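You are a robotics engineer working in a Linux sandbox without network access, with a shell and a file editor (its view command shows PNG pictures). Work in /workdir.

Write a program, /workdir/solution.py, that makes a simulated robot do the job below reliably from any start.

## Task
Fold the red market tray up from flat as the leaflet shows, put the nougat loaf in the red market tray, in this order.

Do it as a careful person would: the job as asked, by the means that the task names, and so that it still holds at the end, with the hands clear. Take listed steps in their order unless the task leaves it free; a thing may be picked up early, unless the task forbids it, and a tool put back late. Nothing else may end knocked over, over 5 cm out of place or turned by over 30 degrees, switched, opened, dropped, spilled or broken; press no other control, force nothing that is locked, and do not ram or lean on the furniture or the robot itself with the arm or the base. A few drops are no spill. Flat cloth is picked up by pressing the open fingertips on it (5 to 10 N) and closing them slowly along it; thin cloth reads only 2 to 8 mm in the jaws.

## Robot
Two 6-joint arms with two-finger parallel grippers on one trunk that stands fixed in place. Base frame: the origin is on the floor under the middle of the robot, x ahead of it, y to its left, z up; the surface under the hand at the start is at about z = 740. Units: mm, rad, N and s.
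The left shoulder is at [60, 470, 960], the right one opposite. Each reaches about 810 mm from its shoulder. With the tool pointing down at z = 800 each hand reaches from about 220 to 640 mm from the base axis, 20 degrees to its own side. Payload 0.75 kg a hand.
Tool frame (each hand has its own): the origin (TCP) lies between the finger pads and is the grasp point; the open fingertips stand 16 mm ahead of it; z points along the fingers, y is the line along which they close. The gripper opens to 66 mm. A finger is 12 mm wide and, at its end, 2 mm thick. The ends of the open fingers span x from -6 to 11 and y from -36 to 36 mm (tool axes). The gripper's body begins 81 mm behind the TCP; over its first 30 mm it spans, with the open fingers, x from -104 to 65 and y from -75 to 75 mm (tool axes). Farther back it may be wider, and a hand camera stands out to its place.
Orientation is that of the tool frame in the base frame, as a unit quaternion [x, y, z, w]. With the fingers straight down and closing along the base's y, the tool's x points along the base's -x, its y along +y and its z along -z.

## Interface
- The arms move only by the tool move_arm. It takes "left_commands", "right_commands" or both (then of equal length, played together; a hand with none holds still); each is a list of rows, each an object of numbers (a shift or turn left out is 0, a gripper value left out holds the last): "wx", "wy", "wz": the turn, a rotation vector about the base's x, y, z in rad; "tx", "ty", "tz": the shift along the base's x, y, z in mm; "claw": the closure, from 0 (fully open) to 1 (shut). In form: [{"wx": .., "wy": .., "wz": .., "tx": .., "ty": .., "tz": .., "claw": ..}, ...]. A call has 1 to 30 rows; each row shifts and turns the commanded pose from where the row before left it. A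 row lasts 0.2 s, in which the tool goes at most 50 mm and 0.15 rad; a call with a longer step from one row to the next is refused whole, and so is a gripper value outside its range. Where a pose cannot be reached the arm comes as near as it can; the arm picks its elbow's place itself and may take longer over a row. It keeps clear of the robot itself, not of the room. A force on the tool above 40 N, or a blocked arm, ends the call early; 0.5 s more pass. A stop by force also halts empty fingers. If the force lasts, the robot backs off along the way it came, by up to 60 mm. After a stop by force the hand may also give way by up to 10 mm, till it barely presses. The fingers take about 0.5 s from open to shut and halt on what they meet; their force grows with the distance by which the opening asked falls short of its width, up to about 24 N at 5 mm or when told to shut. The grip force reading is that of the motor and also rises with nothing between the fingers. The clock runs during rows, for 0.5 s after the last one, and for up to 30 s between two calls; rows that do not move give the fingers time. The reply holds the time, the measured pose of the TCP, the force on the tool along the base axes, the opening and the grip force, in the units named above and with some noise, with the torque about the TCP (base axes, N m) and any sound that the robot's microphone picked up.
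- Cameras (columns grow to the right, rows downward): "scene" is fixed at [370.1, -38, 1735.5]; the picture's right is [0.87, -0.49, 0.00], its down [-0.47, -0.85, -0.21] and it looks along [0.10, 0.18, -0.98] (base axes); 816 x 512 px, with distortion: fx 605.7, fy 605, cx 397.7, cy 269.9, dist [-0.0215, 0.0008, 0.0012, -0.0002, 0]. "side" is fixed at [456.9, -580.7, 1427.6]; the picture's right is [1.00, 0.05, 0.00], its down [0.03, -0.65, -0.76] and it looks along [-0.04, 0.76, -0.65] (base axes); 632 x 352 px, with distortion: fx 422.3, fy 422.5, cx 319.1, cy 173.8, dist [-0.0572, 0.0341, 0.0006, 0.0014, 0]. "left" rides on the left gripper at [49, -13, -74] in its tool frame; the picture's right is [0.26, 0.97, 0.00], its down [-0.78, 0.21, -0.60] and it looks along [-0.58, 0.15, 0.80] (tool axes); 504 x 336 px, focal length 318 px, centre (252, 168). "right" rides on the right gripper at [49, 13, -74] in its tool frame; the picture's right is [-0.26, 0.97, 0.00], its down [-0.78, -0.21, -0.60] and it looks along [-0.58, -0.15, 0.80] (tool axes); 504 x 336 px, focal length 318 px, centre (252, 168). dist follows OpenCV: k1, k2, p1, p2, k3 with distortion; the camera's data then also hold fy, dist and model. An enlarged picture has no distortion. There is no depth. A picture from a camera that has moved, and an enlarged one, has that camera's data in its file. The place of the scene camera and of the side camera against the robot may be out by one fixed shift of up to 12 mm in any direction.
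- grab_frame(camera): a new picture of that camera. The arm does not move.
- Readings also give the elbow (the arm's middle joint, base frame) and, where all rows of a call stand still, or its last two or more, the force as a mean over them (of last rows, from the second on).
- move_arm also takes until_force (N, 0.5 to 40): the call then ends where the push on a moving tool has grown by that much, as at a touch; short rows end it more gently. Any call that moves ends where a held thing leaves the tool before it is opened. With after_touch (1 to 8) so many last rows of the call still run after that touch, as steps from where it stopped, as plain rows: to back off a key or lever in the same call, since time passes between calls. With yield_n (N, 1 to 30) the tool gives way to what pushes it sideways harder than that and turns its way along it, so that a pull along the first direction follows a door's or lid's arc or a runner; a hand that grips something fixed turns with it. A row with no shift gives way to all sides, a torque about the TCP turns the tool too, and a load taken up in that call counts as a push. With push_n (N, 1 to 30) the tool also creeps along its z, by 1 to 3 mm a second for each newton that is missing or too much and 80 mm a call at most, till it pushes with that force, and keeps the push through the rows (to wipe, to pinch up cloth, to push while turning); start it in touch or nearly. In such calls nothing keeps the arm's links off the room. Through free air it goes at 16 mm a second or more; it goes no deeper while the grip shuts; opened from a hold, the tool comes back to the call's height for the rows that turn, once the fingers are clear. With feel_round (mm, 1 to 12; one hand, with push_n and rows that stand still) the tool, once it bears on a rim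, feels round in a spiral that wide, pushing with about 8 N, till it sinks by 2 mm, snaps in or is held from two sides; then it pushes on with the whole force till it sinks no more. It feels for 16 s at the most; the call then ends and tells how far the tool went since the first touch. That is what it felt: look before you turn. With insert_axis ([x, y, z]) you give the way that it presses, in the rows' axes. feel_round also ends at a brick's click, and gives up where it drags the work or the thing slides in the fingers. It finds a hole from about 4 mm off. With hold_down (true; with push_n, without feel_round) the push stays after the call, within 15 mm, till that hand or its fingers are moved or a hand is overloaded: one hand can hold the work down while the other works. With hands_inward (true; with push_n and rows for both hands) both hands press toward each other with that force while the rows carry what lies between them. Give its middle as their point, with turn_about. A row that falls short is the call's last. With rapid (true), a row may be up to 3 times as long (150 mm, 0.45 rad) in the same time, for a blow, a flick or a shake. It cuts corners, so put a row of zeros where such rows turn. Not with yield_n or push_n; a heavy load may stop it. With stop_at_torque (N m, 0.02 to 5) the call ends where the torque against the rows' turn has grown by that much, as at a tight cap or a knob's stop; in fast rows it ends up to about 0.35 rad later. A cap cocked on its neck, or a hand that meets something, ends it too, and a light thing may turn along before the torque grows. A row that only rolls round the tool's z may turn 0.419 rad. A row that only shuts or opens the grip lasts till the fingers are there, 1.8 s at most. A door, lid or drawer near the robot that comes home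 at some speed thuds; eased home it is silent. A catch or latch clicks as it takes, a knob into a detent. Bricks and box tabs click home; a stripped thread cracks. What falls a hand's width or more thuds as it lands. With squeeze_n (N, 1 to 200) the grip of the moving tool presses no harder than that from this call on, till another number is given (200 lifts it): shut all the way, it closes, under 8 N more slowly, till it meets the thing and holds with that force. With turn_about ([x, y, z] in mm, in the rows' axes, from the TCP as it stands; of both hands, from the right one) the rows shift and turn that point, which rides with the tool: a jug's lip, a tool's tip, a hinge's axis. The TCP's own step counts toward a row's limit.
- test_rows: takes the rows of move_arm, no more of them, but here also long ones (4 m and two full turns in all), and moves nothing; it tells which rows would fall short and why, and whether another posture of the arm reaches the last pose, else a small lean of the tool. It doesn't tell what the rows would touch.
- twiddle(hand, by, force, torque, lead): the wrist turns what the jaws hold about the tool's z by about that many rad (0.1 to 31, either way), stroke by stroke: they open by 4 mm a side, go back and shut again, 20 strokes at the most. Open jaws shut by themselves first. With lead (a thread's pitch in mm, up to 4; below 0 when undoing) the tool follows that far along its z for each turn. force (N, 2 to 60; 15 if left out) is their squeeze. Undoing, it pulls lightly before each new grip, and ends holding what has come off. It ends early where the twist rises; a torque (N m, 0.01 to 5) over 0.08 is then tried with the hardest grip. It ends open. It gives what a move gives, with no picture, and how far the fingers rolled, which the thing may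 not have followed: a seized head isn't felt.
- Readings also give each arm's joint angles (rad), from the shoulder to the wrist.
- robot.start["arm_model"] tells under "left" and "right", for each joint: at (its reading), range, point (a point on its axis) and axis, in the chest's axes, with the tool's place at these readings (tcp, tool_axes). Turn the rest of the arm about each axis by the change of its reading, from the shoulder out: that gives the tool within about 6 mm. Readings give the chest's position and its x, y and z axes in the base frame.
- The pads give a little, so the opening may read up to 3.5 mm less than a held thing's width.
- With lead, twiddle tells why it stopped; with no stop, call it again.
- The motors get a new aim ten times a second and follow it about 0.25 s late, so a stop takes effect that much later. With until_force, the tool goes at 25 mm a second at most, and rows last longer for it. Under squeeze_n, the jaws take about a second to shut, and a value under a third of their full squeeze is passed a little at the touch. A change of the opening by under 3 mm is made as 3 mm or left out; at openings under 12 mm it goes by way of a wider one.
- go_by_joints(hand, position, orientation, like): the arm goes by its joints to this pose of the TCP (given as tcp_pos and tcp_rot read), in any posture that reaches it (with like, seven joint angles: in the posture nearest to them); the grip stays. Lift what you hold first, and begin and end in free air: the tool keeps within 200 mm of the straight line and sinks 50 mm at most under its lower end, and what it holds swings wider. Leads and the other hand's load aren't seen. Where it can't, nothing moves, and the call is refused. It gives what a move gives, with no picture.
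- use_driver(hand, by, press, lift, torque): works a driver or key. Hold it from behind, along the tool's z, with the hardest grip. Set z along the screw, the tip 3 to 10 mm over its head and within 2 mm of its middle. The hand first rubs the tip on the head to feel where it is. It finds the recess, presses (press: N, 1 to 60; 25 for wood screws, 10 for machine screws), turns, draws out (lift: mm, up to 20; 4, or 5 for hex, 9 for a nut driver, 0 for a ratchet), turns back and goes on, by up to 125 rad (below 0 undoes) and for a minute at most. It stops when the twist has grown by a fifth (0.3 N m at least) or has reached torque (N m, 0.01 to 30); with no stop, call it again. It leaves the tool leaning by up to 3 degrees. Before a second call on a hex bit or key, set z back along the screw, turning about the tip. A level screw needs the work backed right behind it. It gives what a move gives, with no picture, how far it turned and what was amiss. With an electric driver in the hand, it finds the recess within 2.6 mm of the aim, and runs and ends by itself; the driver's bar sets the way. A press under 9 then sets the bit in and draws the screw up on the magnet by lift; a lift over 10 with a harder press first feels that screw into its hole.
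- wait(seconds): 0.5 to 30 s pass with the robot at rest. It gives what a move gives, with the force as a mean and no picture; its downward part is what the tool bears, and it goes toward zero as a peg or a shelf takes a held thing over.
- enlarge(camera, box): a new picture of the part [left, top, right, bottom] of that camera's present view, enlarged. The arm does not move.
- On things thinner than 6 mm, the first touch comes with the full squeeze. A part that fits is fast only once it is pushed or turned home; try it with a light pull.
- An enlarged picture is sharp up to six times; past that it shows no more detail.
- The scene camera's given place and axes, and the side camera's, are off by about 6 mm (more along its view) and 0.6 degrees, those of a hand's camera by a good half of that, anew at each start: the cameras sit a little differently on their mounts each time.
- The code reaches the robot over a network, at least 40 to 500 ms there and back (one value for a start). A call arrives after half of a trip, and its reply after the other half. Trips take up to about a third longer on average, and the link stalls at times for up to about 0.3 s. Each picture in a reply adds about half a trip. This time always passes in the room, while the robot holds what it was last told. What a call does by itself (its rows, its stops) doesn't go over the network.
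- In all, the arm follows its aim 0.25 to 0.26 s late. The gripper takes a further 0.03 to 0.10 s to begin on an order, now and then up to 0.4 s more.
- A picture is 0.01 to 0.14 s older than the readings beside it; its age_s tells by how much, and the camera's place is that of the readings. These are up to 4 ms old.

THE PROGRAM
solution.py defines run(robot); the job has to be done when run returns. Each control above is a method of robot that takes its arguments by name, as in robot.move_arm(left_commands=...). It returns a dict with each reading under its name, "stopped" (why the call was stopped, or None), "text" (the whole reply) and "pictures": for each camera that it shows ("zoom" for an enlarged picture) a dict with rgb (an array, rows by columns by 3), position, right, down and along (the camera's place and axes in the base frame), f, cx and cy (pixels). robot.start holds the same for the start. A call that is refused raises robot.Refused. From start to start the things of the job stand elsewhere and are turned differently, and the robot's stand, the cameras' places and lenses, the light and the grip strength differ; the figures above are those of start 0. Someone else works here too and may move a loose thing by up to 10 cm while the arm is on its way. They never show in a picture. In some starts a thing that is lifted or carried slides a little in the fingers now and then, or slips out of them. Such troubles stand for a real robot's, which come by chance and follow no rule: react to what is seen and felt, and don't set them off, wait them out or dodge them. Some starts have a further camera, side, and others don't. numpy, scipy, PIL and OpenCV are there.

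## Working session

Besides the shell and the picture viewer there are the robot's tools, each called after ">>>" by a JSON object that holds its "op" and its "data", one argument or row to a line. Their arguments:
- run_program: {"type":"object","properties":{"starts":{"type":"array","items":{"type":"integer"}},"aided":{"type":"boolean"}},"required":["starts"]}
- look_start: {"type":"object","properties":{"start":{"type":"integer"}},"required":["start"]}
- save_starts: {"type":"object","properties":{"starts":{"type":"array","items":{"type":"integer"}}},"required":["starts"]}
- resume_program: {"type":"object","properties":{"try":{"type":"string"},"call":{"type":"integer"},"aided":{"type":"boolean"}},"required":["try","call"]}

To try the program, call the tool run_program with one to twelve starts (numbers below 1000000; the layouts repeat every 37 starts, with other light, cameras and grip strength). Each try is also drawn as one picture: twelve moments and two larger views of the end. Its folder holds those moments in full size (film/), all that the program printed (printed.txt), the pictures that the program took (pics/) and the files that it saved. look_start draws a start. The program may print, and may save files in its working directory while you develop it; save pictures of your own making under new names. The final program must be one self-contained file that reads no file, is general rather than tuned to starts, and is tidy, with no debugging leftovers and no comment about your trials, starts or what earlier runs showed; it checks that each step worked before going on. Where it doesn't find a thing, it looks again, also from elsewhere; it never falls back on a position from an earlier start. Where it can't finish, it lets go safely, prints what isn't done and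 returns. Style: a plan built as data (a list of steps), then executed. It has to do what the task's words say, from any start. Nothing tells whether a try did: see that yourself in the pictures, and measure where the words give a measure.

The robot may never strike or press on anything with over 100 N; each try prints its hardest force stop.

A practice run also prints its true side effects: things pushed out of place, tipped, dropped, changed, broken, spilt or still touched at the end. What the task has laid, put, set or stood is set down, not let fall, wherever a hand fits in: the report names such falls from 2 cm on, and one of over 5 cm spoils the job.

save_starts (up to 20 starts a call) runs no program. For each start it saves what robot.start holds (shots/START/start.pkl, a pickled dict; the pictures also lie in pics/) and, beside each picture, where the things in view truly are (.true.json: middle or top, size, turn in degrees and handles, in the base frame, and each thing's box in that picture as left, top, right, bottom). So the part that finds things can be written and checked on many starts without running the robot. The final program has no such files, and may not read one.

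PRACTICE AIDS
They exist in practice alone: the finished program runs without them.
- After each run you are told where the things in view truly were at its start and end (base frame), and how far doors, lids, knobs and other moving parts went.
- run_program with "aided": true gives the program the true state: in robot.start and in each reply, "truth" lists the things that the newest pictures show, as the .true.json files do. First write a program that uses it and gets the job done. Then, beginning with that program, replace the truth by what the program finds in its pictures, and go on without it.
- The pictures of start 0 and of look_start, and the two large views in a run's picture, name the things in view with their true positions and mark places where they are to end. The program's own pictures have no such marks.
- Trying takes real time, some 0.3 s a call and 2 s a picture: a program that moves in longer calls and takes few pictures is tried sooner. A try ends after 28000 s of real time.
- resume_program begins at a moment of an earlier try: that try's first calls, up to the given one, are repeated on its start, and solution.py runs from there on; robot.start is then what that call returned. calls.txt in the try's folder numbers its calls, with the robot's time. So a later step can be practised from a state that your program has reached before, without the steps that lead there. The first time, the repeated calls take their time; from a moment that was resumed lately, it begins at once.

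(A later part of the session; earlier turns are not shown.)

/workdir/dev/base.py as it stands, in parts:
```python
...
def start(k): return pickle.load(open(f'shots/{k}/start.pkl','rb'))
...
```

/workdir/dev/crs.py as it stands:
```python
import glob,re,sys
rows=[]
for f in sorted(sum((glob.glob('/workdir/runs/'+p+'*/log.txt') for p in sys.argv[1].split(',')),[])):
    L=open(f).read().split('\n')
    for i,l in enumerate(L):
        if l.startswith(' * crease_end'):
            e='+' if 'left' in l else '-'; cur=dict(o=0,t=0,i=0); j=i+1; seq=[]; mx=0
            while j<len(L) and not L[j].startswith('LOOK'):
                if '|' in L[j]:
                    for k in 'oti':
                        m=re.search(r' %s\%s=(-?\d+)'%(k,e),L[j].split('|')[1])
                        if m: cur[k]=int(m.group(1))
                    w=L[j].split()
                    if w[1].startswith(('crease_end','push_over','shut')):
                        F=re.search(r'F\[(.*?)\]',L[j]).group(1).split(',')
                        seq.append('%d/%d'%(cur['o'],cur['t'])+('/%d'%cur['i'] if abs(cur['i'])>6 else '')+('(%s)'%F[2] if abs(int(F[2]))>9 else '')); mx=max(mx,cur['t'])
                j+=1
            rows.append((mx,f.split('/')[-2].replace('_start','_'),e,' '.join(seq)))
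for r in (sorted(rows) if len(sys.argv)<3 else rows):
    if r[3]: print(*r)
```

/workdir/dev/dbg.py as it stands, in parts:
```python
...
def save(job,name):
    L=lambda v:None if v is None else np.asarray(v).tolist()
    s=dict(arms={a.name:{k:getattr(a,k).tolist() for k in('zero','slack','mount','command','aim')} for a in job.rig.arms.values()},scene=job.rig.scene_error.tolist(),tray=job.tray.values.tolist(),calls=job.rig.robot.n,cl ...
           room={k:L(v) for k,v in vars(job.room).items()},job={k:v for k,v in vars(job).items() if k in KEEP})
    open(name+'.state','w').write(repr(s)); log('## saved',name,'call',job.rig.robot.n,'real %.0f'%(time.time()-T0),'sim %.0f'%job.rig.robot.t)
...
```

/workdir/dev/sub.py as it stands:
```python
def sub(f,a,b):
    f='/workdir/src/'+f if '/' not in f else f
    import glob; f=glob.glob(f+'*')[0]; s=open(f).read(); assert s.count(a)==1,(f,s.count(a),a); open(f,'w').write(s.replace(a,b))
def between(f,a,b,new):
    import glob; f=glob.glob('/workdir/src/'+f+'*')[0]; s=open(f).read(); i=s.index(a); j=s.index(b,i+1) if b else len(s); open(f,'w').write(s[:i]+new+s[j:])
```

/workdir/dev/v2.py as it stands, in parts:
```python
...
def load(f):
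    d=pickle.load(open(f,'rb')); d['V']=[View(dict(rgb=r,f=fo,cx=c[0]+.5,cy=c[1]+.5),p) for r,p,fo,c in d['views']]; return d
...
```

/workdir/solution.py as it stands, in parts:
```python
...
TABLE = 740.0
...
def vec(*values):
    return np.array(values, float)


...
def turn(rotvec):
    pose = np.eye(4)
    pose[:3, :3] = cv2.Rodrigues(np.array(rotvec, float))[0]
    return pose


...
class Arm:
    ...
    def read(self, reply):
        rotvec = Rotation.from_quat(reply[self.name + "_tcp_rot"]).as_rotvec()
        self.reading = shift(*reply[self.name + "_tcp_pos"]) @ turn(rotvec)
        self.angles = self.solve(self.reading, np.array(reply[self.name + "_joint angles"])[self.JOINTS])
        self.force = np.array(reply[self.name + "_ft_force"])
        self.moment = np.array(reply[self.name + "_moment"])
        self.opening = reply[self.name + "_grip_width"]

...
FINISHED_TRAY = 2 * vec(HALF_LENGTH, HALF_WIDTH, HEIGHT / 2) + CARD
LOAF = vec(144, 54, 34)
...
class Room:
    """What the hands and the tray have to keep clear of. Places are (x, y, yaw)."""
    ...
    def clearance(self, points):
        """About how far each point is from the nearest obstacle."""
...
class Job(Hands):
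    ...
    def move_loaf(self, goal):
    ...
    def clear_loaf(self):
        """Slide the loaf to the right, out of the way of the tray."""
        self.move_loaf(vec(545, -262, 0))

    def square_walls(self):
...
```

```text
truly, at the start (base frame, mm): red market tray middle [443.0, 285.0, 741.0], turned 132.0 degrees; nougat loaf middle [445.0, -241.0, 757.0], turned 144.0 degrees; red market tray inside top [440.0, 282.0, 742.0], turned 132.0 degrees; red market tray right back ear middle [314.0, 317.0, 741.0], turned to 0.0 degrees (shut 90.0, open 0.0); red market tray right outer wall middle [366.0, 369.0, 741.0], turned to 0.0 degrees (shut 90.0, open 0.0); red market tray right wall top middle [349.0, 389.0, 741.0], turned to -0.0 degrees (shut 90.0, open 0.0); red market tray right inner wall middle [332.0, 407.0, 741.0], turned to -0.0 degrees (shut 90.0, open 0.0); red market tray back wall middle [387.0, 234.0, 741.0], turned to -0.0 degrees (shut 90.0, open 0.0); red market tray right front ear middle [423.0, 416.0, 741.0], turned to 0.0 degrees (shut 90.0, open 0.0); red market tray left back ear middle [463.0, 153.0, 741.0], turned to 0.0 degrees (shut 90.0, open 0.0); red market tray front wall middle [499.0, 336.0, 741.0], turned to -0.0 degrees (shut 90.0, open 0.0); red market tray left outer wall middle [520.0, 200.0, 741.0], turned to 0.0 degrees (shut 90.0, open 0.0); red market tray left wall top middle [538.0, 181.0, 741.0], turned to -0.0 degrees (shut 90.0, open 0.0); red market tray left front ear middle [573.0, 253.0, 741.0], turned to -0.0 degrees (shut 90.0, open 0.0); red market tray left inner wall middle [555.0, 162.0, 741.0], turned to -0.0 degrees (shut 90.0, open 0.0)
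truly, at the end (base frame, mm): red market tray middle [401.0, -51.0, 741.0], turned 88.0 degrees; nougat loaf middle [401.0, -56.0, 759.0], turned -91.0 degrees; red market tray inside top [397.0, -51.0, 742.0], turned 88.0 degrees; red market tray left wall top middle [398.0, -140.0, 788.0], turned to 93.4 degrees (shut 90.0, open 0.0); red market tray left back ear middle [369.0, -139.0, 763.0], turned to 89.4 degrees (shut 90.0, open 0.0); red market tray left outer wall middle [398.0, -142.0, 765.0], turned to 89.4 degrees (shut 90.0, open 0.0); red market tray left inner wall middle [399.0, -138.0, 765.0], turned to 86.8 degrees (shut 90.0, open 0.0); red market tray left front ear middle [428.0, -141.0, 763.0], turned to 89.4 degrees (shut 90.0, open 0.0); red market tray back wall middle [349.0, -50.0, 765.0], turned to 89.8 degrees (shut 90.0, open 0.0); red market tray right wall top middle [404.0, 37.0, 788.0], turned to 88.3 degrees (shut 90.0, open 0.0); red market tray right back ear middle [374.0, 38.0, 763.0], turned to 89.4 degrees (shut 90.0, open 0.0); red market tray right outer wall middle [404.0, 40.0, 765.0], turned to 89.4 degrees (shut 90.0, open 0.0)
truly, parts that move: red market tray right back ear turns from 90 (shut) to 0 (open) degrees: 0 at the start, 0 to 144.7 on the way, 89.4 at the end; red market tray right outer wall turns from 90 (shut) to 0 (open) degrees: 0 at the start, -5.9 to 90.6 on the way, 89.4 at the end; red market tray right wall top turns from 90 (shut) to 0 (open) degrees: -0 at the start, -0.1 to 135.7 on the way, 88.3 at the end; red market tray right inner wall turns from 90 (shut) to 0 (open) degrees: -0 at the start, -0 to 118.7 on the way, 91 at the end; red market tray back wall turns from 90 (shut) to 0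 (open) degrees: -0 at the start, -0 to 129.9 on the way, 89.8 at the end; red market tray right front ear turns from 90 (shut) to 0 (open) degrees: 0 at the start, 0 to 144.6 on the way, 89.4 at the end; red market tray left back ear turns from 90 (shut) to 0 (open) degrees: 0 at the start, -1.4 to 144.5 on the way, 89.4 at the end; red market tray front wall turns from 90 (shut) to 0 (open) degrees: -0 at the start, -0 to 131.4 on the way, 89.2 at the end
finished @403,-47/89 w+=92 e++=88 e-+=90 w-=90 e+-=88 e--=90 o+=91 t+=63 i+=95 o-=87 t-=75 i-=95

start 1964: the program ran to its end; ended at 1185 s after 473 calls; force stops 0; side effects: none; picture: runs/102_start1964/film.png
truly, at the start (base frame, mm): red market tray middle [466.0, 37.0, 741.0], turned -51.0 degrees; nougat loaf middle [435.0, -216.0, 757.0], turned -169.0 degrees; red market tray inside top [469.0, 39.0, 742.0], turned -51.0 degrees; red market tray left wall top middle [377.0, 145.0, 741.0], turned to -0.0 degrees (shut 90.0, open 0.0); red market tray left inner wall middle [361.0, 165.0, 741.0], turned to -0.0 degrees (shut 90.0, open 0.0); red market tray left outer wall middle [393.0, 125.0, 741.0], turned to 0.0 degrees (shut 90.0, open 0.0); red market tray left back ear middle [453.0, 169.0, 741.0], turned to 0.0 degrees (shut 90.0, open 0.0); red market tray left front ear middle [339.0, 75.0, 741.0], turned to -0.0 degrees (shut 90.0, open 0.0); red market tray back wall middle [525.0, 85.0, 741.0], turned to -0.0 degrees (shut 90.0, open 0.0); red market tray front wall middle [408.0, -11.0, 741.0], turned to -0.0 degrees (shut 90.0, open 0.0); red market tray right front ear middle [480.0, -96.0, 741.0], turned to 0.0 degrees (shut 90.0, open 0.0); red market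 tray right outer wall middle [539.0, -52.0, 741.0], turned to 0.0 degrees (shut 90.0, open 0.0); red market tray right wall top middle [555.0, -71.0, 741.0], turned to -0.0 degrees (shut 90.0, open 0.0); red market tray right inner wall middle [571.0, -91.0, 741.0], turned to -0.0 degrees (shut 90.0, open 0.0); red market tray right back ear middle [594.0, -2.0, 741.0], turned to 0.0 degrees (shut 90.0, open 0.0); leaflet middle [787.0, 150.0, 873.0], turned -95.0 degrees
truly, at the end (base frame, mm): red market tray middle [398.0, -57.0, 741.0], turned -91.0 degrees; nougat loaf middle [397.0, -58.0, 759.0], turned 89.0 degrees; red market tray inside top [402.0, -57.0, 742.0], turned -91.0 degrees; red market tray right wall top middle [396.0, -146.0, 788.0], turned to 93.4 degrees (shut 90.0, open 0.0); red market tray right front ear middle [367.0, -145.0, 763.0], turned to 89.5 degrees (shut 90.0, open 0.0); red market tray right outer wall middle [396.0, -148.0, 765.0], turned to 89.5 degrees (shut 90.0, open 0.0); red market tray right inner wall middle [397.0, -143.0, 765.0], turned to 86.7 degrees (shut 90.0, open 0.0); red market tray right back ear middle [426.0, -146.0, 763.0], turned to 89.4 degrees (shut 90.0, open 0.0); red market tray front wall middle [346.0, -56.0, 764.0], turned to 90.6 degrees (shut 90.0, open 0.0); red market tray left wall top middle [399.0, 32.0, 788.0], turned to 90.1 degrees (shut 90.0, open 0.0); red market tray left front ear middle [370.0, 32.0, 763.0], turned to 89.5 degrees (shut 90.0, open 0.0)
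truly, parts that move: red market tray left wall top turns from 90 (shut) to 0 (open) degrees: -0 at the start, -0 to 129.7 on the way, 90.1 at the end; red market tray left inner wall turns from 90 (shut) to 0 (open) degrees: -0 at the start, -0 to 118.8 on the way, 89.1 at the end; red market tray left outer wall turns from 90 (shut) to 0 (open) degrees: 0 at the start, -4.9 to 90.5 on the way, 89.4 at the end; red market tray left back ear turns from 90 (shut) to 0 (open) degrees: 0 at the start, 0 to 146 on the way, 89.4 at the end; red market tray left front ear turns from 90 (shut) to 0 (open) degrees: -0 at the start, -0 to 145.6 on the way, 89.5 at the end; red market tray back wall turns from 90 (shut) to 0 (open) degrees: -0 at the start, -0.2 to 131.1 on the way, 89.2 at the end; red market tray front wall turns from 90 (shut) to 0 (open) degrees: -0 at the start, -0.1 to 130.4 on the way, 90.6 at the end; red market tray right front ear turns from 90 (shut) to 0 (open) degrees: 0 at the start, -1.2 to 141.7 on the way, 89.5 at the end
finished @405,-53/90 w+=93 e++=88 e-+=89 w-=91 e+-=89 e--=90 o+=91 t+=65 i+=95 o-=89 t-=80 i-=94

start 1656: the program ran to its end; ended at 1284 s after 469 calls; force stops 0; side effects: none; picture: runs/102_start1656/film.png
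truly, at the start (base frame, mm): red market tray middle [445.0, 103.0, 741.0], turned 170.0 degrees; nougat loaf middle [440.0, -219.0, 757.0], turned -110.0 degrees; red market tray inside top [444.0, 99.0, 742.0], turned 170.0 degrees; red market tray right outer wall middle [332.0, 123.0, 741.0], turned to 0.0 degrees (shut 90.0, open 0.0); red market tray right wall top middle [307.0, 127.0, 741.0], turned to -0.0 degrees (shut 90.0, open 0.0); red market tray right inner wall middle [282.0, 132.0, 741.0], turned to -0.0 degrees (shut 90.0, open 0.0); red market tray right front ear middle [349.0, 195.0, 741.0], turned to 0.0 degrees (shut 90.0, open 0.0); red market tray right back ear middle [323.0, 49.0, 741.0], turned to 0.0 degrees (shut 90.0, open 0.0); red market tray back wall middle [432.0, 28.0, 741.0], turned to -0.0 degrees (shut 90.0, open 0.0); red market tray front wall middle [458.0, 177.0, 741.0], turned to -0.0 degrees (shut 90.0, open 0.0); red market tray left back ear middle [541.0, 11.0, 741.0], turned to 0.0 degrees (shut 90.0, open 0.0); red market tray left outer wall middle [557.0, 83.0, 741.0], turned to 0.0 degrees (shut 90.0, open 0.0); red market tray left front ear middle [567.0, 157.0, 741.0], turned to -0.0 degrees (shut 90.0, open 0.0); red market tray left wall top middle [583.0, 79.0, 741.0], turned to -0.0 degrees (shut 90.0, open 0.0); red market tray left inner wall middle [608.0, 74.0, 741.0], turned to -0.0 degrees (shut 90.0, open 0.0)
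truly, at the end (base frame, mm): red market tray middle [404.0, -19.0, 741.0], turned 88.0 degrees; nougat loaf middle [402.0, -22.0, 759.0], turned -92.0 degrees; red market tray inside top [400.0, -19.0, 742.0], turned 88.0 degrees; red market tray left wall top middle [400.0, -108.0, 788.0], turned to 89.8 degrees (shut 90.0, open 0.0); red market tray left back ear middle [371.0, -106.0, 763.0], turned to 89.5 degrees (shut 90.0, open 0.0); red market tray left outer wall middle [400.0, -110.0, 765.0], turned to 89.4 degrees (shut 90.0, open 0.0); red market tray left inner wall middle [400.0, -105.0, 765.0], turned to 90.4 degrees (shut 90.0, open 0.0); red market tray left front ear middle [430.0, -108.0, 763.0], turned to 89.4 degrees (shut 90.0, open 0.0); red market tray right wall top middle [407.0, 70.0, 788.0], turned to 89.1 degrees (shut 90.0, open 0.0); red market tray right back ear middle [377.0, 71.0, 763.0], turned to 89.4 degrees (shut 90.0, open 0.0); red market tray right outer wall middle [407.0, 72.0, 765.0], turned to 89.4 degrees (shut 90.0, open 0.0); red market tray right inner wall middle [407.0, 67.0, 765.0], turned to 90.1 degrees (shut 90.0, open 0.0); red market tray right front ear middle [437.0, 69.0, 763.0], turned to 89.4 degrees (shut 90.0, open 0.0)
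truly, parts that move: red market tray right outer wall turns from 90 (shut) to 0 (open) degrees: 0 at the start, -6.8 to 90.6 on the way, 89.4 at the end; red market tray right wall top turns from 90 (shut) to 0 (open) degrees: -0 at the start, -0 to 139 on the way, 89.1 at the end; red market tray right inner wall turns from 90 (shut) to 0 (open) degrees: -0 at the start, -0 to 119.4 on the way, 90.1 at the end; red market tray right front ear turns from 90 (shut) to 0 (open) degrees: 0 at the start, 0 to 145.6 on the way, 89.4 at the end; red market tray right back ear turns from 90 (shut) to 0 (open) degrees: 0 at the start, 0 to 143.3 on the way, 89.4 at the end; red market tray back wall turns from 90 (shut) to 0 (open) degrees: -0 at the start, -0.1 to 129.8 on the way, 90.6 at the end; red market tray front wall turns from 90 (shut) to 0 (open) degrees: -0 at the start, -0.2 to 130.4 on the way, 89.3 at the end; red market tray left back ear turns from 90 (shut) to 0 (open) degrees: 0 at the start, -1.7 to 143.3 on the way, 89.5 at the end
finished @402,-18/89 w+=93 e++=87 e-+=90 w-=89 e+-=90 e--=90 o+=87 t+=64 i+=95 o-=91 t-=79 i-=94

start 1635: the program ran to its end; ended at 1151 s after 433 calls; force stops 0; side effects: none; picture: runs/102_start1635/film.png
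truly, at the start (base frame, mm): red market tray middle [392.0, 112.0, 741.0], turned 84.0 degrees; nougat loaf middle [441.0, -232.0, 757.0], turned -27.0 degrees; red market tray inside top [388.0, 112.0, 742.0], turned 84.0 degrees; red market tray left inner wall middle [374.0, -53.0, 741.0], turned to -0.0 degrees (shut 90.0, open 0.0); red market tray left wall top middle [377.0, -28.0, 741.0], turned to -0.0 degrees (shut 90.0, open 0.0); red market tray left outer wall middle [380.0, -2.0, 741.0], turned to 0.0 degrees (shut 90.0, open 0.0); red market tray left back ear middle [307.0, 10.0, 741.0], turned to 0.0 degrees (shut 90.0, open 0.0); red market tray left front ear middle [454.0, -7.0, 741.0], turned to -0.0 degrees (shut 90.0, open 0.0); red market tray right back ear middle [331.0, 230.0, 741.0], turned to 0.0 degrees (shut 90.0, open 0.0); red market tray back wall middle [317.0, 120.0, 741.0], turned to -0.0 degrees (shut 90.0, open 0.0); red market tray right outer wall middle [405.0, 225.0, 741.0], turned to 0.0 degrees (shut 90.0, open 0.0); red market tray right wall top middle [408.0, 251.0, 741.0], turned to -0.0 degrees (shut 90.0, open 0.0); red market tray right inner wall middle [411.0, 276.0, 741.0], turned to -0.0 degrees (shut 90.0, open 0.0); red market tray front wall middle [468.0, 103.0, 741.0], turned to -0.0 degrees (shut 90.0, open 0.0); red market tray right front ear middle [478.0, 213.0, 741.0], turned to 0.0 degrees (shut 90.0, open 0.0); leaflet middle [665.0, 61.0, 873.0], turned -90.0 degrees
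truly, at the end (base frame, mm): red market tray middle [399.0, -17.0, 741.0], turned 89.0 degrees; nougat loaf middle [400.0, -22.0, 759.0], turned -91.0 degrees; red market tray inside top [395.0, -17.0, 742.0], turned 89.0 degrees; red market tray left wall top middle [398.0, -106.0, 788.0], turned to 89.1 degrees (shut 90.0, open 0.0); red market tray left back ear middle [368.0, -105.0, 763.0], turned to 89.5 degrees (shut 90.0, open 0.0); red market tray left outer wall middle [398.0, -108.0, 765.0], turned to 89.4 degrees (shut 90.0, open 0.0); red market tray left inner wall middle [398.0, -103.0, 765.0], turned to 90.8 degrees (shut 90.0, open 0.0); red market tray left front ear middle [428.0, -106.0, 763.0], turned to 89.4 degrees (shut 90.0, open 0.0); red market tray right wall top middle [401.0, 72.0, 788.0], turned to 88.1 degrees (shut 90.0, open 0.0); red market tray right back ear middle [371.0, 72.0, 763.0], turned to 89.5 degrees (shut 90.0, open 0.0); red market tray right outer wall middle [401.0, 74.0, 765.0], turned to 89.4 degrees (shut 90.0, open 0.0); red market tray right inner wall middle [401.0, 69.0, 765.0], turned to 91.3 degrees (shut 90.0, open 0.0); red market tray right front ear middle [431.0, 71.0, 763.0], turned to 89.4 degrees (shut 90.0, open 0.0)
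truly, parts that move: red market tray left inner wall turns from 90 (shut) to 0 (open) degrees: -0 at the start, -0.6 to 104.7 on the way, 90.8 at the end; red market tray left wall top turns from 90 (shut) to 0 (open) degrees: -0 at the start, -1.5 to 128.8 on the way, 89.1 at the end; red market tray left outer wall turns from 90 (shut) to 0 (open) degrees: 0 at the start, -9.6 to 89.7 on the way, 89.4 at the end; red market tray left back ear turns from 90 (shut) to 0 (open) degrees: 0 at the start, -1.4 to 145.5 on the way, 89.5 at the end; red market tray left front ear turns from 90 (shut) to 0 (open) degrees: -0 at the start, -0.8 to 145.6 on the way, 89.4 at the end; red market tray right back ear turns from 90 (shut) to 0 (open) degrees: 0 at the start, 0 to 144.1 on the way, 89.5 at the end; red market tray back wall turns from 90 (shut) to 0 (open) degrees: -0 at the start, -0.3 to 130.5 on the way, 90.7 at the end; red market tray right outer wall turns from 90 (shut) to 0 (open) degrees: 0 at the start, -6.4 to 90.6 on the way, 89.4 at the end
finished @400,-24/89 w+=93 e++=87 e-+=90 w-=90 e+-=90 e--=90 o+=85 t+=65 i+=95 o-=93 t-=83 i-=94
```

```bash
cd /workdir; r=$(ls runs | tail -1 | cut -c1-3); dev/S $r; python3 dev/crs.py $r
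```

```text
102_start1632 
  [0] [1] slide 
  [2] to(444,300,12,8) pinch lift bend {off  e--+11} [3] to(472,300,90) {off  e--+11} pinch {off  e--+10} lift {off  e--+10} bend 
  [4] to(388,-50,90) tuck tuck [5] to(402,90,90) tuck tuck [6] crease roll C2 [7] 
  [8] to(402,-15,90) crease roll C2 [9] [10] [11] [12] slide slide {off [0.1, 5.6, 0.6] }
102_start1635 
  [0] [1] slide 
  [2] to(312,265,83,6) pinch lift bend [3] to(466,300,90) pinch lift bend 
  [4] to(396,-50,90) tuck tuck [5] to(410,90,90) tuck tuck [6] crease roll C2 [7] 
  [8] to(396,-15,90) crease roll C2 [9] [10] [11] [12] slide
102_start1656 
  [0] [1] slide 
  [2] to(346,90,170,5) pinch pinch to(346,300,173,7) lift bend {off  e--+13} [3] to(472,300,90) {off  e--+13} pinch {off  e--+13} lift {off  e--+12} bend {off  e--+12} 
  [4] to(402,-50,90) {off  e--+11} tuck tuck [5] to(402,90,90) tuck tuck [6] crease TILT roll C2 [7] 
  [8] to(402,-15,90) crease roll C2 [9] [10] [11] [12] slide
102_start1673 
  [0] [1] slide 
  [2] pinch to(444,300,57,3) lift bend [3] pinch to(402,265,100) lift bend 
  [4] to(402,-50,90) tuck tuck [5] to(402,55,90) tuck tuck [6] crease roll C2 [7] 
  [8] to(402,-15,90) crease roll C2 [9] [10] [11] [12] slide
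102_start1717 
  [0] [1] slide 
  [2] pinch lift to(294,230,92) bend [3] to(476,300,90) pinch lift to(476,300,100) bend 
  [4] to(392,-50,90) tuck tuck [5] to(420,90,90) tuck tuck [6] crease roll C2 [7] 
  [8] to(392,-15,90) crease tuck tuck crease roll C2 [9] [10] [11] [12] slide slide
102_start1753 
  [0] [1] slide 
  [2] to(294,265,88,3) pinch lift bend [3] pinch lift to(448,195,100) bend 
  [4] to(392,-50,90) tuck tuck [5] to(406,90,90) tuck tuck [6] crease roll C2 [7] 
  [8] to(392,-15,90) crease roll C2 [9] [10] [11] [12] slide LEAFLET MOVED [-2. 10.  0. -2.]
102_start1794 
  [0] [1] slide 
  [2] to(368,300,118,1) pinch pinch lift to(298,300,85,9) bend [3] pinch to(466,300,80) lift to(466,300,100) bend 
  [4] to(396,-50,90) tuck tuck [5] to(410,90,90) tuck tuck [6] crease TILT roll C2 [7] 
  [8] to(396,-15,90) crease roll C2 [9] [10] [11] [12] slide
102_start1836 
  [0] [1] slide 
  [2] to(294,265,60,5) pinch lift bend [3] to(476,300,90) pinch lift to(476,300,100) bend 
  [4] to(392,-50,90) tuck tuck [5] to(420,90,90) tuck tuck [6] crease roll C2 [7] 
  [8] to(392,-15,90) crease roll C2 [9] [10] [11] [12] slide
102_start1879 
  [0] [1] slide 
  [2] to(302,300,42,1) pinch lift bend [3] pinch lift to(442,195,100) bend 
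  [4] to(400,-50,90) tuck tuck [5] to(414,90,90) tuck tuck [6] crease roll C2 [7] 
  [8] to(400,-15,90) crease roll C2 [9] [10] [11] [12] slide
102_start1893 
  [0] [1] slide 
  [2] to(350,195,127) pinch lift to(280,265,99,6) bend [3] to(392,195,90) pinch to(434,265,80) lift to(420,265,100) bend 
  [4] to(406,-50,90) tuck tuck [5] to(378,90,90) tuck tuck [6] crease roll C2 [7] 
  [8] to(392,-50,90) crease roll C2 [9] [10] [11] [12] slide
102_start1949 
  [0] [1] slide 
  [2] pinch pinch lift to(340,300,100,5) bend [3] to(466,300,90) pinch pinch lift bend 
  [4] to(410,-50,90) tuck tuck [5] to(410,90,90) tuck tuck [6] crease roll C2 [7] 
  [8] to(396,-50,90) crease roll C2 [9] [10] [11] [12] slide
102_start1964 
  [0] [1] slide 
  [2] to(430,300,129,9) pinch lift to(402,300,96) bend!1.03 [3] pinch to(472,300,80) lift to(472,300,100) bend {off  e+++14} 
  [4] to(402,-50,90) {off  e+++14} {off  e+++14} tuck {off  e+++14} tuck {off  e+++14} {off  e+++14} [5] to(402,90,90) {off  e+++13} {off  e+++13} tuck tuck [6] crease roll C2 [7] 
  [8] to(402,-15,90) crease roll C2 {off [0.0, 5.9, 0.4] } [9] [10] [11] to(402,-50,90) [12] slide
0 102_1717 - 0/0
120 102_1794 - 46/2 8/62 15/38 15/36 24/49 26/67 21/97/9 21/115/9(12) 21/120(22) 16/74
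127 102_1753 - 44/3 4/66 13/40 13/39 20/55 22/73 16/98/9 16/114/9(14) 1/127/9 15/74
128 102_1635 - 45/2 7/63 15/39 15/39 24/50 28/66 24/99/9 24/115/9(12) 0/128/9 15/74
129 102_1879 - 44/3 5/64 14/37 14/37 21/53 21/72/8 18/100/8 18/115/8(12) 0/129/8 14/76
130 102_1964 + 44/2 8/62 15/39 15/39 27/47 30/62 25/93/8 13/122/8 3/130/8 16/75
132 102_1893 + 45/3 6/64 15/40 15/40 25/49 25/71 21/100/8 8/122/8 0/132/8 14/77
133 102_1673 - 46/3 6/64 14/40 14/40 22/54 24/70 20/96/8 20/116/8(12) 2/133/8 15/78
133 102_1949 - 47/-2 4/67 14/42 14/42 23/56 23/78 23/104/8 23/118/8(14) 0/133/8 15/78
134 102_1632 - 47/0 6/66 12/41 12/41 21/54 24/74 22/102/8 8/122/8 0/134/8 14/80
134 102_1753 + 50/-2 11/60 17/36 17/36 30/43 34/56 30/89/8 22/117 7/134 20/77
134 102_1893 - 48/2 7/63 17/37 17/37 25/49 27/67 23/98/9 13/124/7 2/134/7 16/78
135 102_1794 + 45/3 6/63 14/40 14/40 25/47 25/66 21/96/8 9/121/8 0/135 14/79
135 102_1836 - 45/2 4/66 11/42 13/40 20/57 22/79/7 20/107/7 17/120/7(12) 0/135/7 14/80
135 102_1949 + 45/2 5/66 15/42 15/42 24/48 27/65 25/99/8 12/125/8 2/135/8 14/79
136 102_1656 + 43/3 4/67 13/42 13/42 23/50 23/69 17/103/7 7/124/7 0/136/7 14/80
137 102_1717 + 44/2 6/64 14/40 14/40 25/48 26/68 22/100/8 9/126/8 3/137/8 16/80
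137 102_1717 - 44/2 4/67 10/44 13/42 19/57 21/78 18/100/9 5/124/9 0/137/9 14/81
138 102_1635 + 46/3 4/66 14/41 14/41 25/48 28/69 24/102/8 11/129/8 3/138/8 16/80
138 102_1656 - 44/3 2/69 9/46 9/46 16/60 16/82 13/101/8(10) 16/101/8(26) 0/138/8 14/81
138 102_1836 + 45/3 5/66 14/42 14/42 23/49 25/69 20/102/8 9/128/8 0/138/8 14/81
139 102_1673 + 45/3 4/68 13/44 13/44 23/52 23/74 19/106/8 9/129/8 0/139/8 13/82
140 102_1632 + 43/2 6/64 16/37 16/37 27/46 29/63 22/108/9 12/130/9 1/140/7 14/82
140 102_1964 - 47/0 4/68 10/45 10/45 17/62 17/83 17/105/9 4/127/9 0/140/9 13/83
144 102_1879 + 46/2 4/67 14/44 14/44 25/52 23/80 14/112 6/130/8 0/144/8 14/85
```

```bash
cd /workdir && for s in 1753 1632 1717; do echo "== $s"; sed -n '/STEP 12/,$p' runs/102_start$s/log.txt | sed 's/<[a-z_<>]*//; s/  */ /g; s/ r\[[-0-9,]*\]//g' | cut -c1-150 | head -$([ $s = 1753 ] && echo 14 || echo 9); done; grep SURVEY runs/102_start1753/log.txt | cut -c1-220; grep -n "LEAFLET" runs/*/log.txt | cut -c1-60,100-260 | tail
```

```text
== 1753
#### STEP 12 put the loaf in the tray
 * slide_loaf right option 4 strain 0.99
 409 travel r e[-1,0,0] F[1,0,3] w66.0 | 
 410 reach_for_loaf r e[0,1,-1] F[0,-2,0] w66.0 | 
 412 reach_for_loaf r e[1,-2,1] F[-2,5,2] w66.0 | 
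 413 grip_loaf r e[0,-4,0] F[-2,5,1] w44.4 | 
SEEN [ 549. -259. 0.] expected [ 545. -260. 0.5]
 414 slide_loaf r e[0,-3,0] F[1,-5,-8] w44.5 | loaf401,-210,757/-90 t0 LEAFLET MOVED [-2. 10. 0. -2.]
 415 leave_loaf r e[2,-1,1] F[0,0,-4] w62.4 | 
 416 travel l e[0,0,1] F[-1,-4,0] w65.8 r e[1,-2,2] F[1,-5,0] w66.0 | 
LOAF [ 395.5 -211. 90.5] off [-5.5 -1. 0.5] z 757.0 tilt 0
 * hold left option 0 strain 0.68
 419 travel l e[-1,1,0] F[5,4,1] w29.8 | 
 420 approach l e[0,1,2] F[-1,-1,3] w29.8 | 
== 1632
#### STEP 12 put the loaf in the tray
 * slide_loaf right option 1 strain 0.53
 397 travel r e[-1,-1,-1] F[1,-2,2] w65.5 | loaf572,-206,757/-1 t0
 398 reach_for_loaf r e[1,0,-1] F[1,-6,-2] w65.5 | 
 400 travel l e[1,0,3] F[-1,-4,0] w65.9 r e[-1,-1,3] F[0,-5,0] w65.5 | 
LOAF [ 571. -202.5 -1. ] off [-1. 3.5 0. ] z 757.0 tilt 0
 * slide_loaf right option 3 strain 0.59
 402 travel r e[1,1,-2] F[0,0,2] w65.5 | 
 403 reach_for_loaf r e[1,2,-3] F[2,-3,-3] w65.5 | 
== 1717
#### STEP 12 put the loaf in the tray
 * slide_loaf right option 0 strain 0.60
 471 travel r e[-1,-1,-1] F[0,-2,1] w65.8 | loaf568,-316,757/0 t0
 472 reach_for_loaf r e[0,2,1] F[-2,5,-1] w65.8 | loaf572,-330,757/-1 t0
 474 travel l e[0,-1,2] F[-1,-4,-1] w65.8 r e[0,-2,2] F[2,-5,1] w65.8 | 
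LOAF [ 568.5 -328. -0.5] off [-3.5 2. 0.5] z 757.0 tilt 0
 * slide_loaf right option 0 strain 0.58
 476 travel r e[-1,0,-2] F[0,-2,2] w65.8 | 
 477 reach_for_loaf r e[1,2,-2] F[3,-9,-2] w65.8 | 
SURVEY @379,53/88  [-4.1  9.1 -0.6] {'near_edge': 204.0, 'leaflet': array([581.,  -3.,  -4.]), 'loaf': array([ 406.5, -223. ,  117. ]), 'tray': None} misfit inf
SURVEY @380,44/88  [-3.2  0.1 -0.7] {'near_edge': 204.0, 'leaflet': array([580., -11.,  -4.]), 'loaf': array([ 407. , -230.5,  117.5]), 'tray': None} misfit 0.8464711621072526
runs/072_start10/log.txt:138:   158 slide<move_tray  l e[2,1100 LEAFLET MOVED [ 3. -1.  0.  0.]
runs/072_start20/log.txt:143:   158 slide<move_tray  l e[1,19 LEAFLET MOVED [10. -7.  0.  0.] tilt1
runs/072_start31/log.txt:117:   132 slide<move_tray  l e[1,001/100 LEAFLET MOVED [ 3.  3.  0. -1.]
runs/072_start31/log.txt:139:   155 slide<move_tray  l e[0,200 LEAFLET MOVED [13. -7.  0. -1.] tilt1
runs/072_start6/log.txt:137:   149 approach<slide  l e[-4,0,VED [2. 1. 0. 0.]
runs/072_start6/log.txt:139:   151 slide<move_tray  l e[0,-1/100 w-=78 LEAFLET MOVED [ 2.  3.  0. -1.]
runs/102_start1753/log.txt:414:   414 slide_loaf<move_loaf   loaf401,-210,757/-90 t0 LEAFLET MOVED [-2. 10.  0. -2.]
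```

```bash
cd /workdir && sed -n '/^class Room/,/^class Arm/p' src/c_room.py src/a_core.py | head -50; python3 - <<'E'
import json,glob,numpy as np,cv2,re
from PIL import Image
ims=[];out=[]
for k in range(37):
    c=json.load(open(f'/workdir/shots/{k}/pics/000_scene.json')); im=np.array(Image.open(f'/workdir/shots/{k}/pics/000_scene.png').convert('RGB'))
    T=json.load(open(f'/workdir/shots/{k}/pics/000_scene.true.json')); T=T if isinstance(T,list) else T['things']
    lf=[t for t in T if t['name']=='leaflet']
    if lf: out.append((k,[round(v) for v in lf[0]['centre'][:2]],round(lf[0]['yaw'])))
    # top view of the right part of the table
    X,Y=np.meshgrid(np.arange(750,150,-4),np.arange(-100,-700,-4),indexing='ij'); P=np.stack([X,Y,X*0+740],-1)-np.array(c['position'])
    z=P@np.array(c['along']); u=c['cx']+c['f']*(P@np.array(c['right']))/z; v=c['cy']+c['f']*(P@np.array(c['down']))/z
    a=cv2.remap(im,u.astype('f4'),v.astype('f4'),cv2.INTER_LINEAR); cv2.rectangle(a,((287-100)//4,(750-617)//4),((237-100)//4,(750-473)//4),(255,0,0),1); cv2.line(a,(75,0),(75,150),(0,0,255),1); cv2.putText(a,str(k),(2,145),0,.5,(255,255,0),1); ims.append(a)
while len(ims)%10: ims.append(ims[0]*0)
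Image.fromarray(np.vstack([np.hstack(ims[k:k+10]) for k in range(0,len(ims),10)])).save('/workdir/dev/a.png'); print(out)
E
```

```text
class Room:
    """What the hands and the tray have to keep clear of. Places are (x, y, yaw)."""

    def __init__(self):
        self.near_edge = PLATFORM_FRONT
        self.leaflet = None         # the middle of its foot; its x points to the back
        self.loaf = None
        self.tray = None            # only while it is finished and the loaf is being moved

    def clearance(self, points):
        """About how far each point is from the nearest obstacle."""
        flat = np.float32(points).reshape(-1, 3).T

        def seen_from(place):
            pose = np.float32(inverse(on_table(place)))
            return pose[:3, :3] @ flat + pose[:3, 3:]

        gaps = np.maximum(flat[0] - PLATFORM_FRONT, np.maximum(flat[2] - PLATFORM_TOP, PLATFORM_UNDERSIDE - flat[2]))
        if self.leaflet is not None:
            back, along, up = seen_from(self.leaflet)
            beside = np.maximum(np.abs(along) - LEAFLET_HALF_WIDTH, up - LEAFLET_HEIGHT)
            gaps = np.minimum(gaps, np.maximum(up * sin(LEAFLET_LEAN) - back * cos(LEAFLET_LEAN), beside))
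        for place, (length, width, height) in ((self.loaf, LOAF), (self.tray, FINISHED_TRAY)):
            if place is not None:
                x, y, up = np.abs(seen_from(place))
                gaps = np.minimum(gaps, np.maximum(np.maximum(x - length / 2, y - width / 2), up - height))
        return gaps.reshape(points.shape[:-1])


def edge_pairs(corners, gap, count):
    """For each edge of an anticlockwise polygon, points just inside it and just outside it."""
    corners = np.array(corners, float)
    edges = np.roll(corners, -1, axis=0) - corners
    outward = edges[:, ::-1] * (1, -1) / np.linalg.norm(edges, axis=1)[:, None]
    points = corners[:, None] + edges[:, None] * np.linspace(0.1, 0.9, count)[:, None]
    return np.array([points - gap * outward[:, None], points + gap * outward[:, None]])


def best_place(view, image, pairs, score, axes, posed=on_table):
    """Of a grid of places, the one at which the image steps down best across a thing's edges."""
    places = grid(*axes).reshape(-1, 3)
    scores = []
    for some in np.array_split(places, len(places) // 5000 + 1):
        pixels = view.project(carry(posed(some), pairs.reshape(-1, 3))).astype(np.float32)
        values = cv2.remap(image, pixels, None, cv2.INTER_LINEAR, borderValue=np.nan)
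        scores.append(score(*np.moveaxis(values.reshape(-1, *pairs.shape[:-1]), 1, 0)))
    scores = np.concatenate(scores)
    return places[scores.argmax()], scores.max()


[(1, [714, 13], -74), (3, [787, 150], -95), (5, [697, 30], -99), (6, [667, 81], -73), (7, [665, 61], -90), (10, [620, 134], -86), (12, [722, 238], -78), (13, [715, 201], -96), (14, [686, -11], -94), (16, [650, 213], -77), (18, [751, 62], -81), (19, [690, 200], -84), (20, [604, 266], -95), (23, [702, 156], -93), (25, [774, 22], -87), (27, [684, 239], -90), (29, [733, 134], -103), (30, [712, 254], -79), (31, [592, 135], -80), (34, [718, 137], -103), (35, [755, 284], -96)]
```

View /workdir/dev/a.png

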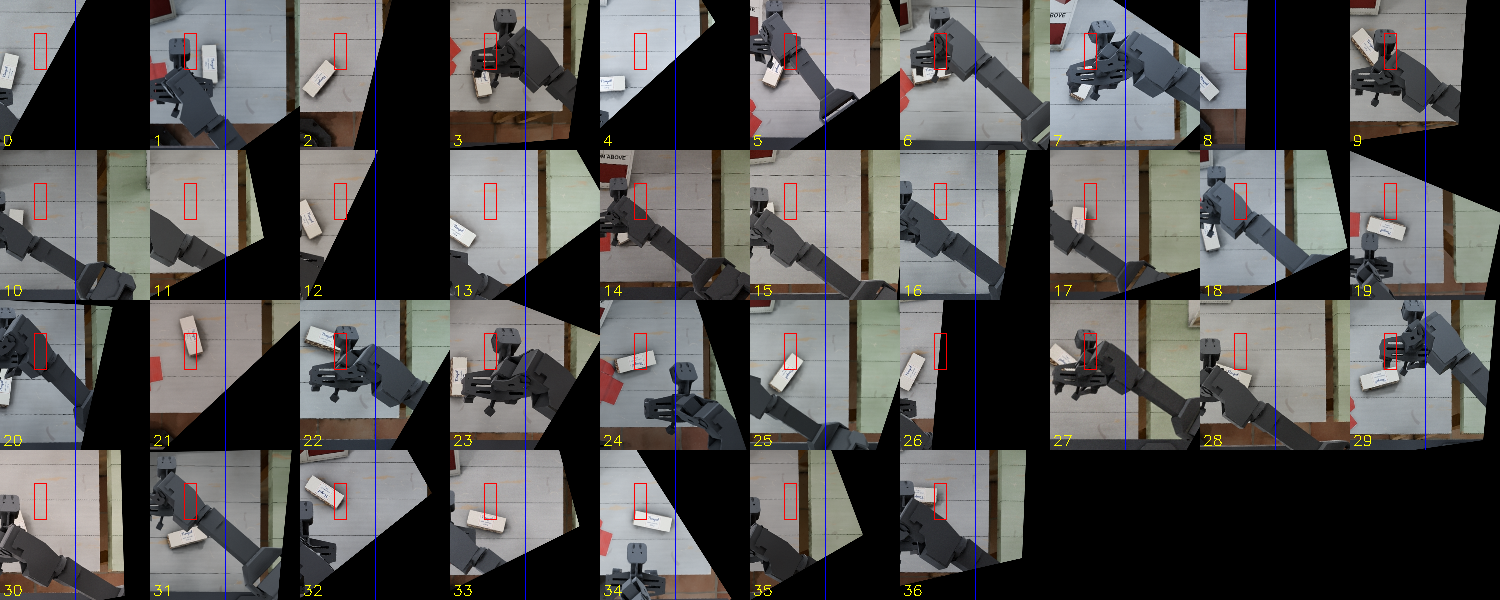

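```bash
cd /workdir && grep -n "^LEAFLET" src/*.py; python3 - <<'E'
exec(open('dev/sub.py').read())
sub('c_','''    def clearance(self, points):
        """About how far each point is from the nearest obstacle."""
''','''    def clearance(self, points, but_loaf=False):
        """About how far each point is from the nearest obstacle."""
''')
sub('c_','''((self.loaf, LOAF), (self.tray, FINISHED_TRAY)):''','''((None if but_loaf else self.loaf, LOAF), (self.tray, FINISHED_TRAY)):''')
sub('e_','''        """Slide the loaf to the right, out of the way of the tray."""
        self.move_loaf(vec(545, -262, 0))
''','''        """Slide the loaf to the right, out of the way of the tray, to the nearest spot where it has room to turn."""
        spots = np.array([(545, y, TABLE) for y in (-262, -290, -320)])
        x, y, _ = spots[np.minimum(self.room.clearance(spots, but_loaf=True), 70).argmax()]
        self.move_loaf(vec(x, y, 0))
''')
E
awk 'length>120' src/*.py; cat src/[a-z]_*.py > solution.py; python3 -m pyflakes solution.py 2>/dev/null; python3 - <<'E'
import sys,glob,re,numpy as np
sys.path.insert(0,'/workdir'); import solution as S
seen={}
for f in sorted(glob.glob('/workdir/runs/*/s0.state')):
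    k=int(re.search(r'start(\d+)',f).group(1))%37
    try: s=eval(open(f).read(),dict(inf=np.inf,np=np)); seen[k]=s['room']['leaflet']
    except Exception as e: pass
for k,l in sorted(seen.items()):
    r=S.Room(); r.leaflet=None if l is None else np.array(l); c=r.clearance(np.array([(545,y,S.TABLE) for y in(-262,-290,-320)]),but_loaf=True)
    print(k,np.minimum(c,70).argmax(),int(c[0]),end=' | ')
E
rm -rf dev/src_103; cp -r src dev/src_103
```

```text
src/c_room.py:13:LEAFLET_HALF_WIDTH, LEAFLET_HEIGHT, LEAFLET_LEAN = 210.0, 265.0, 30.0
0 0 260 | 1 0 118 | 2 0 251 | 3 0 205 | 4 0 148 | 5 0 94 | 6 0 103 | 7 0 103 | 8 0 232 | 9 0 119 | 10 0 180 | 11 0 195 | 12 0 232 | 13 0 264 | 14 1 42 | 15 0 132 | 16 0 221 | 17 0 239 | 18 0 133 | 19 0 226 | 20 0 313 | 22 0 199 | 23 0 207 | 24 0 178 | 25 0 129 | 26 0 176 | 27 0 288 | 28 0 155 | 29 0 219 | 30 0 260 | 31 0 158 | 32 0 142 | 33 0 109 | 34 0 210 | 35 0 350 | 36 0 164 | 
```

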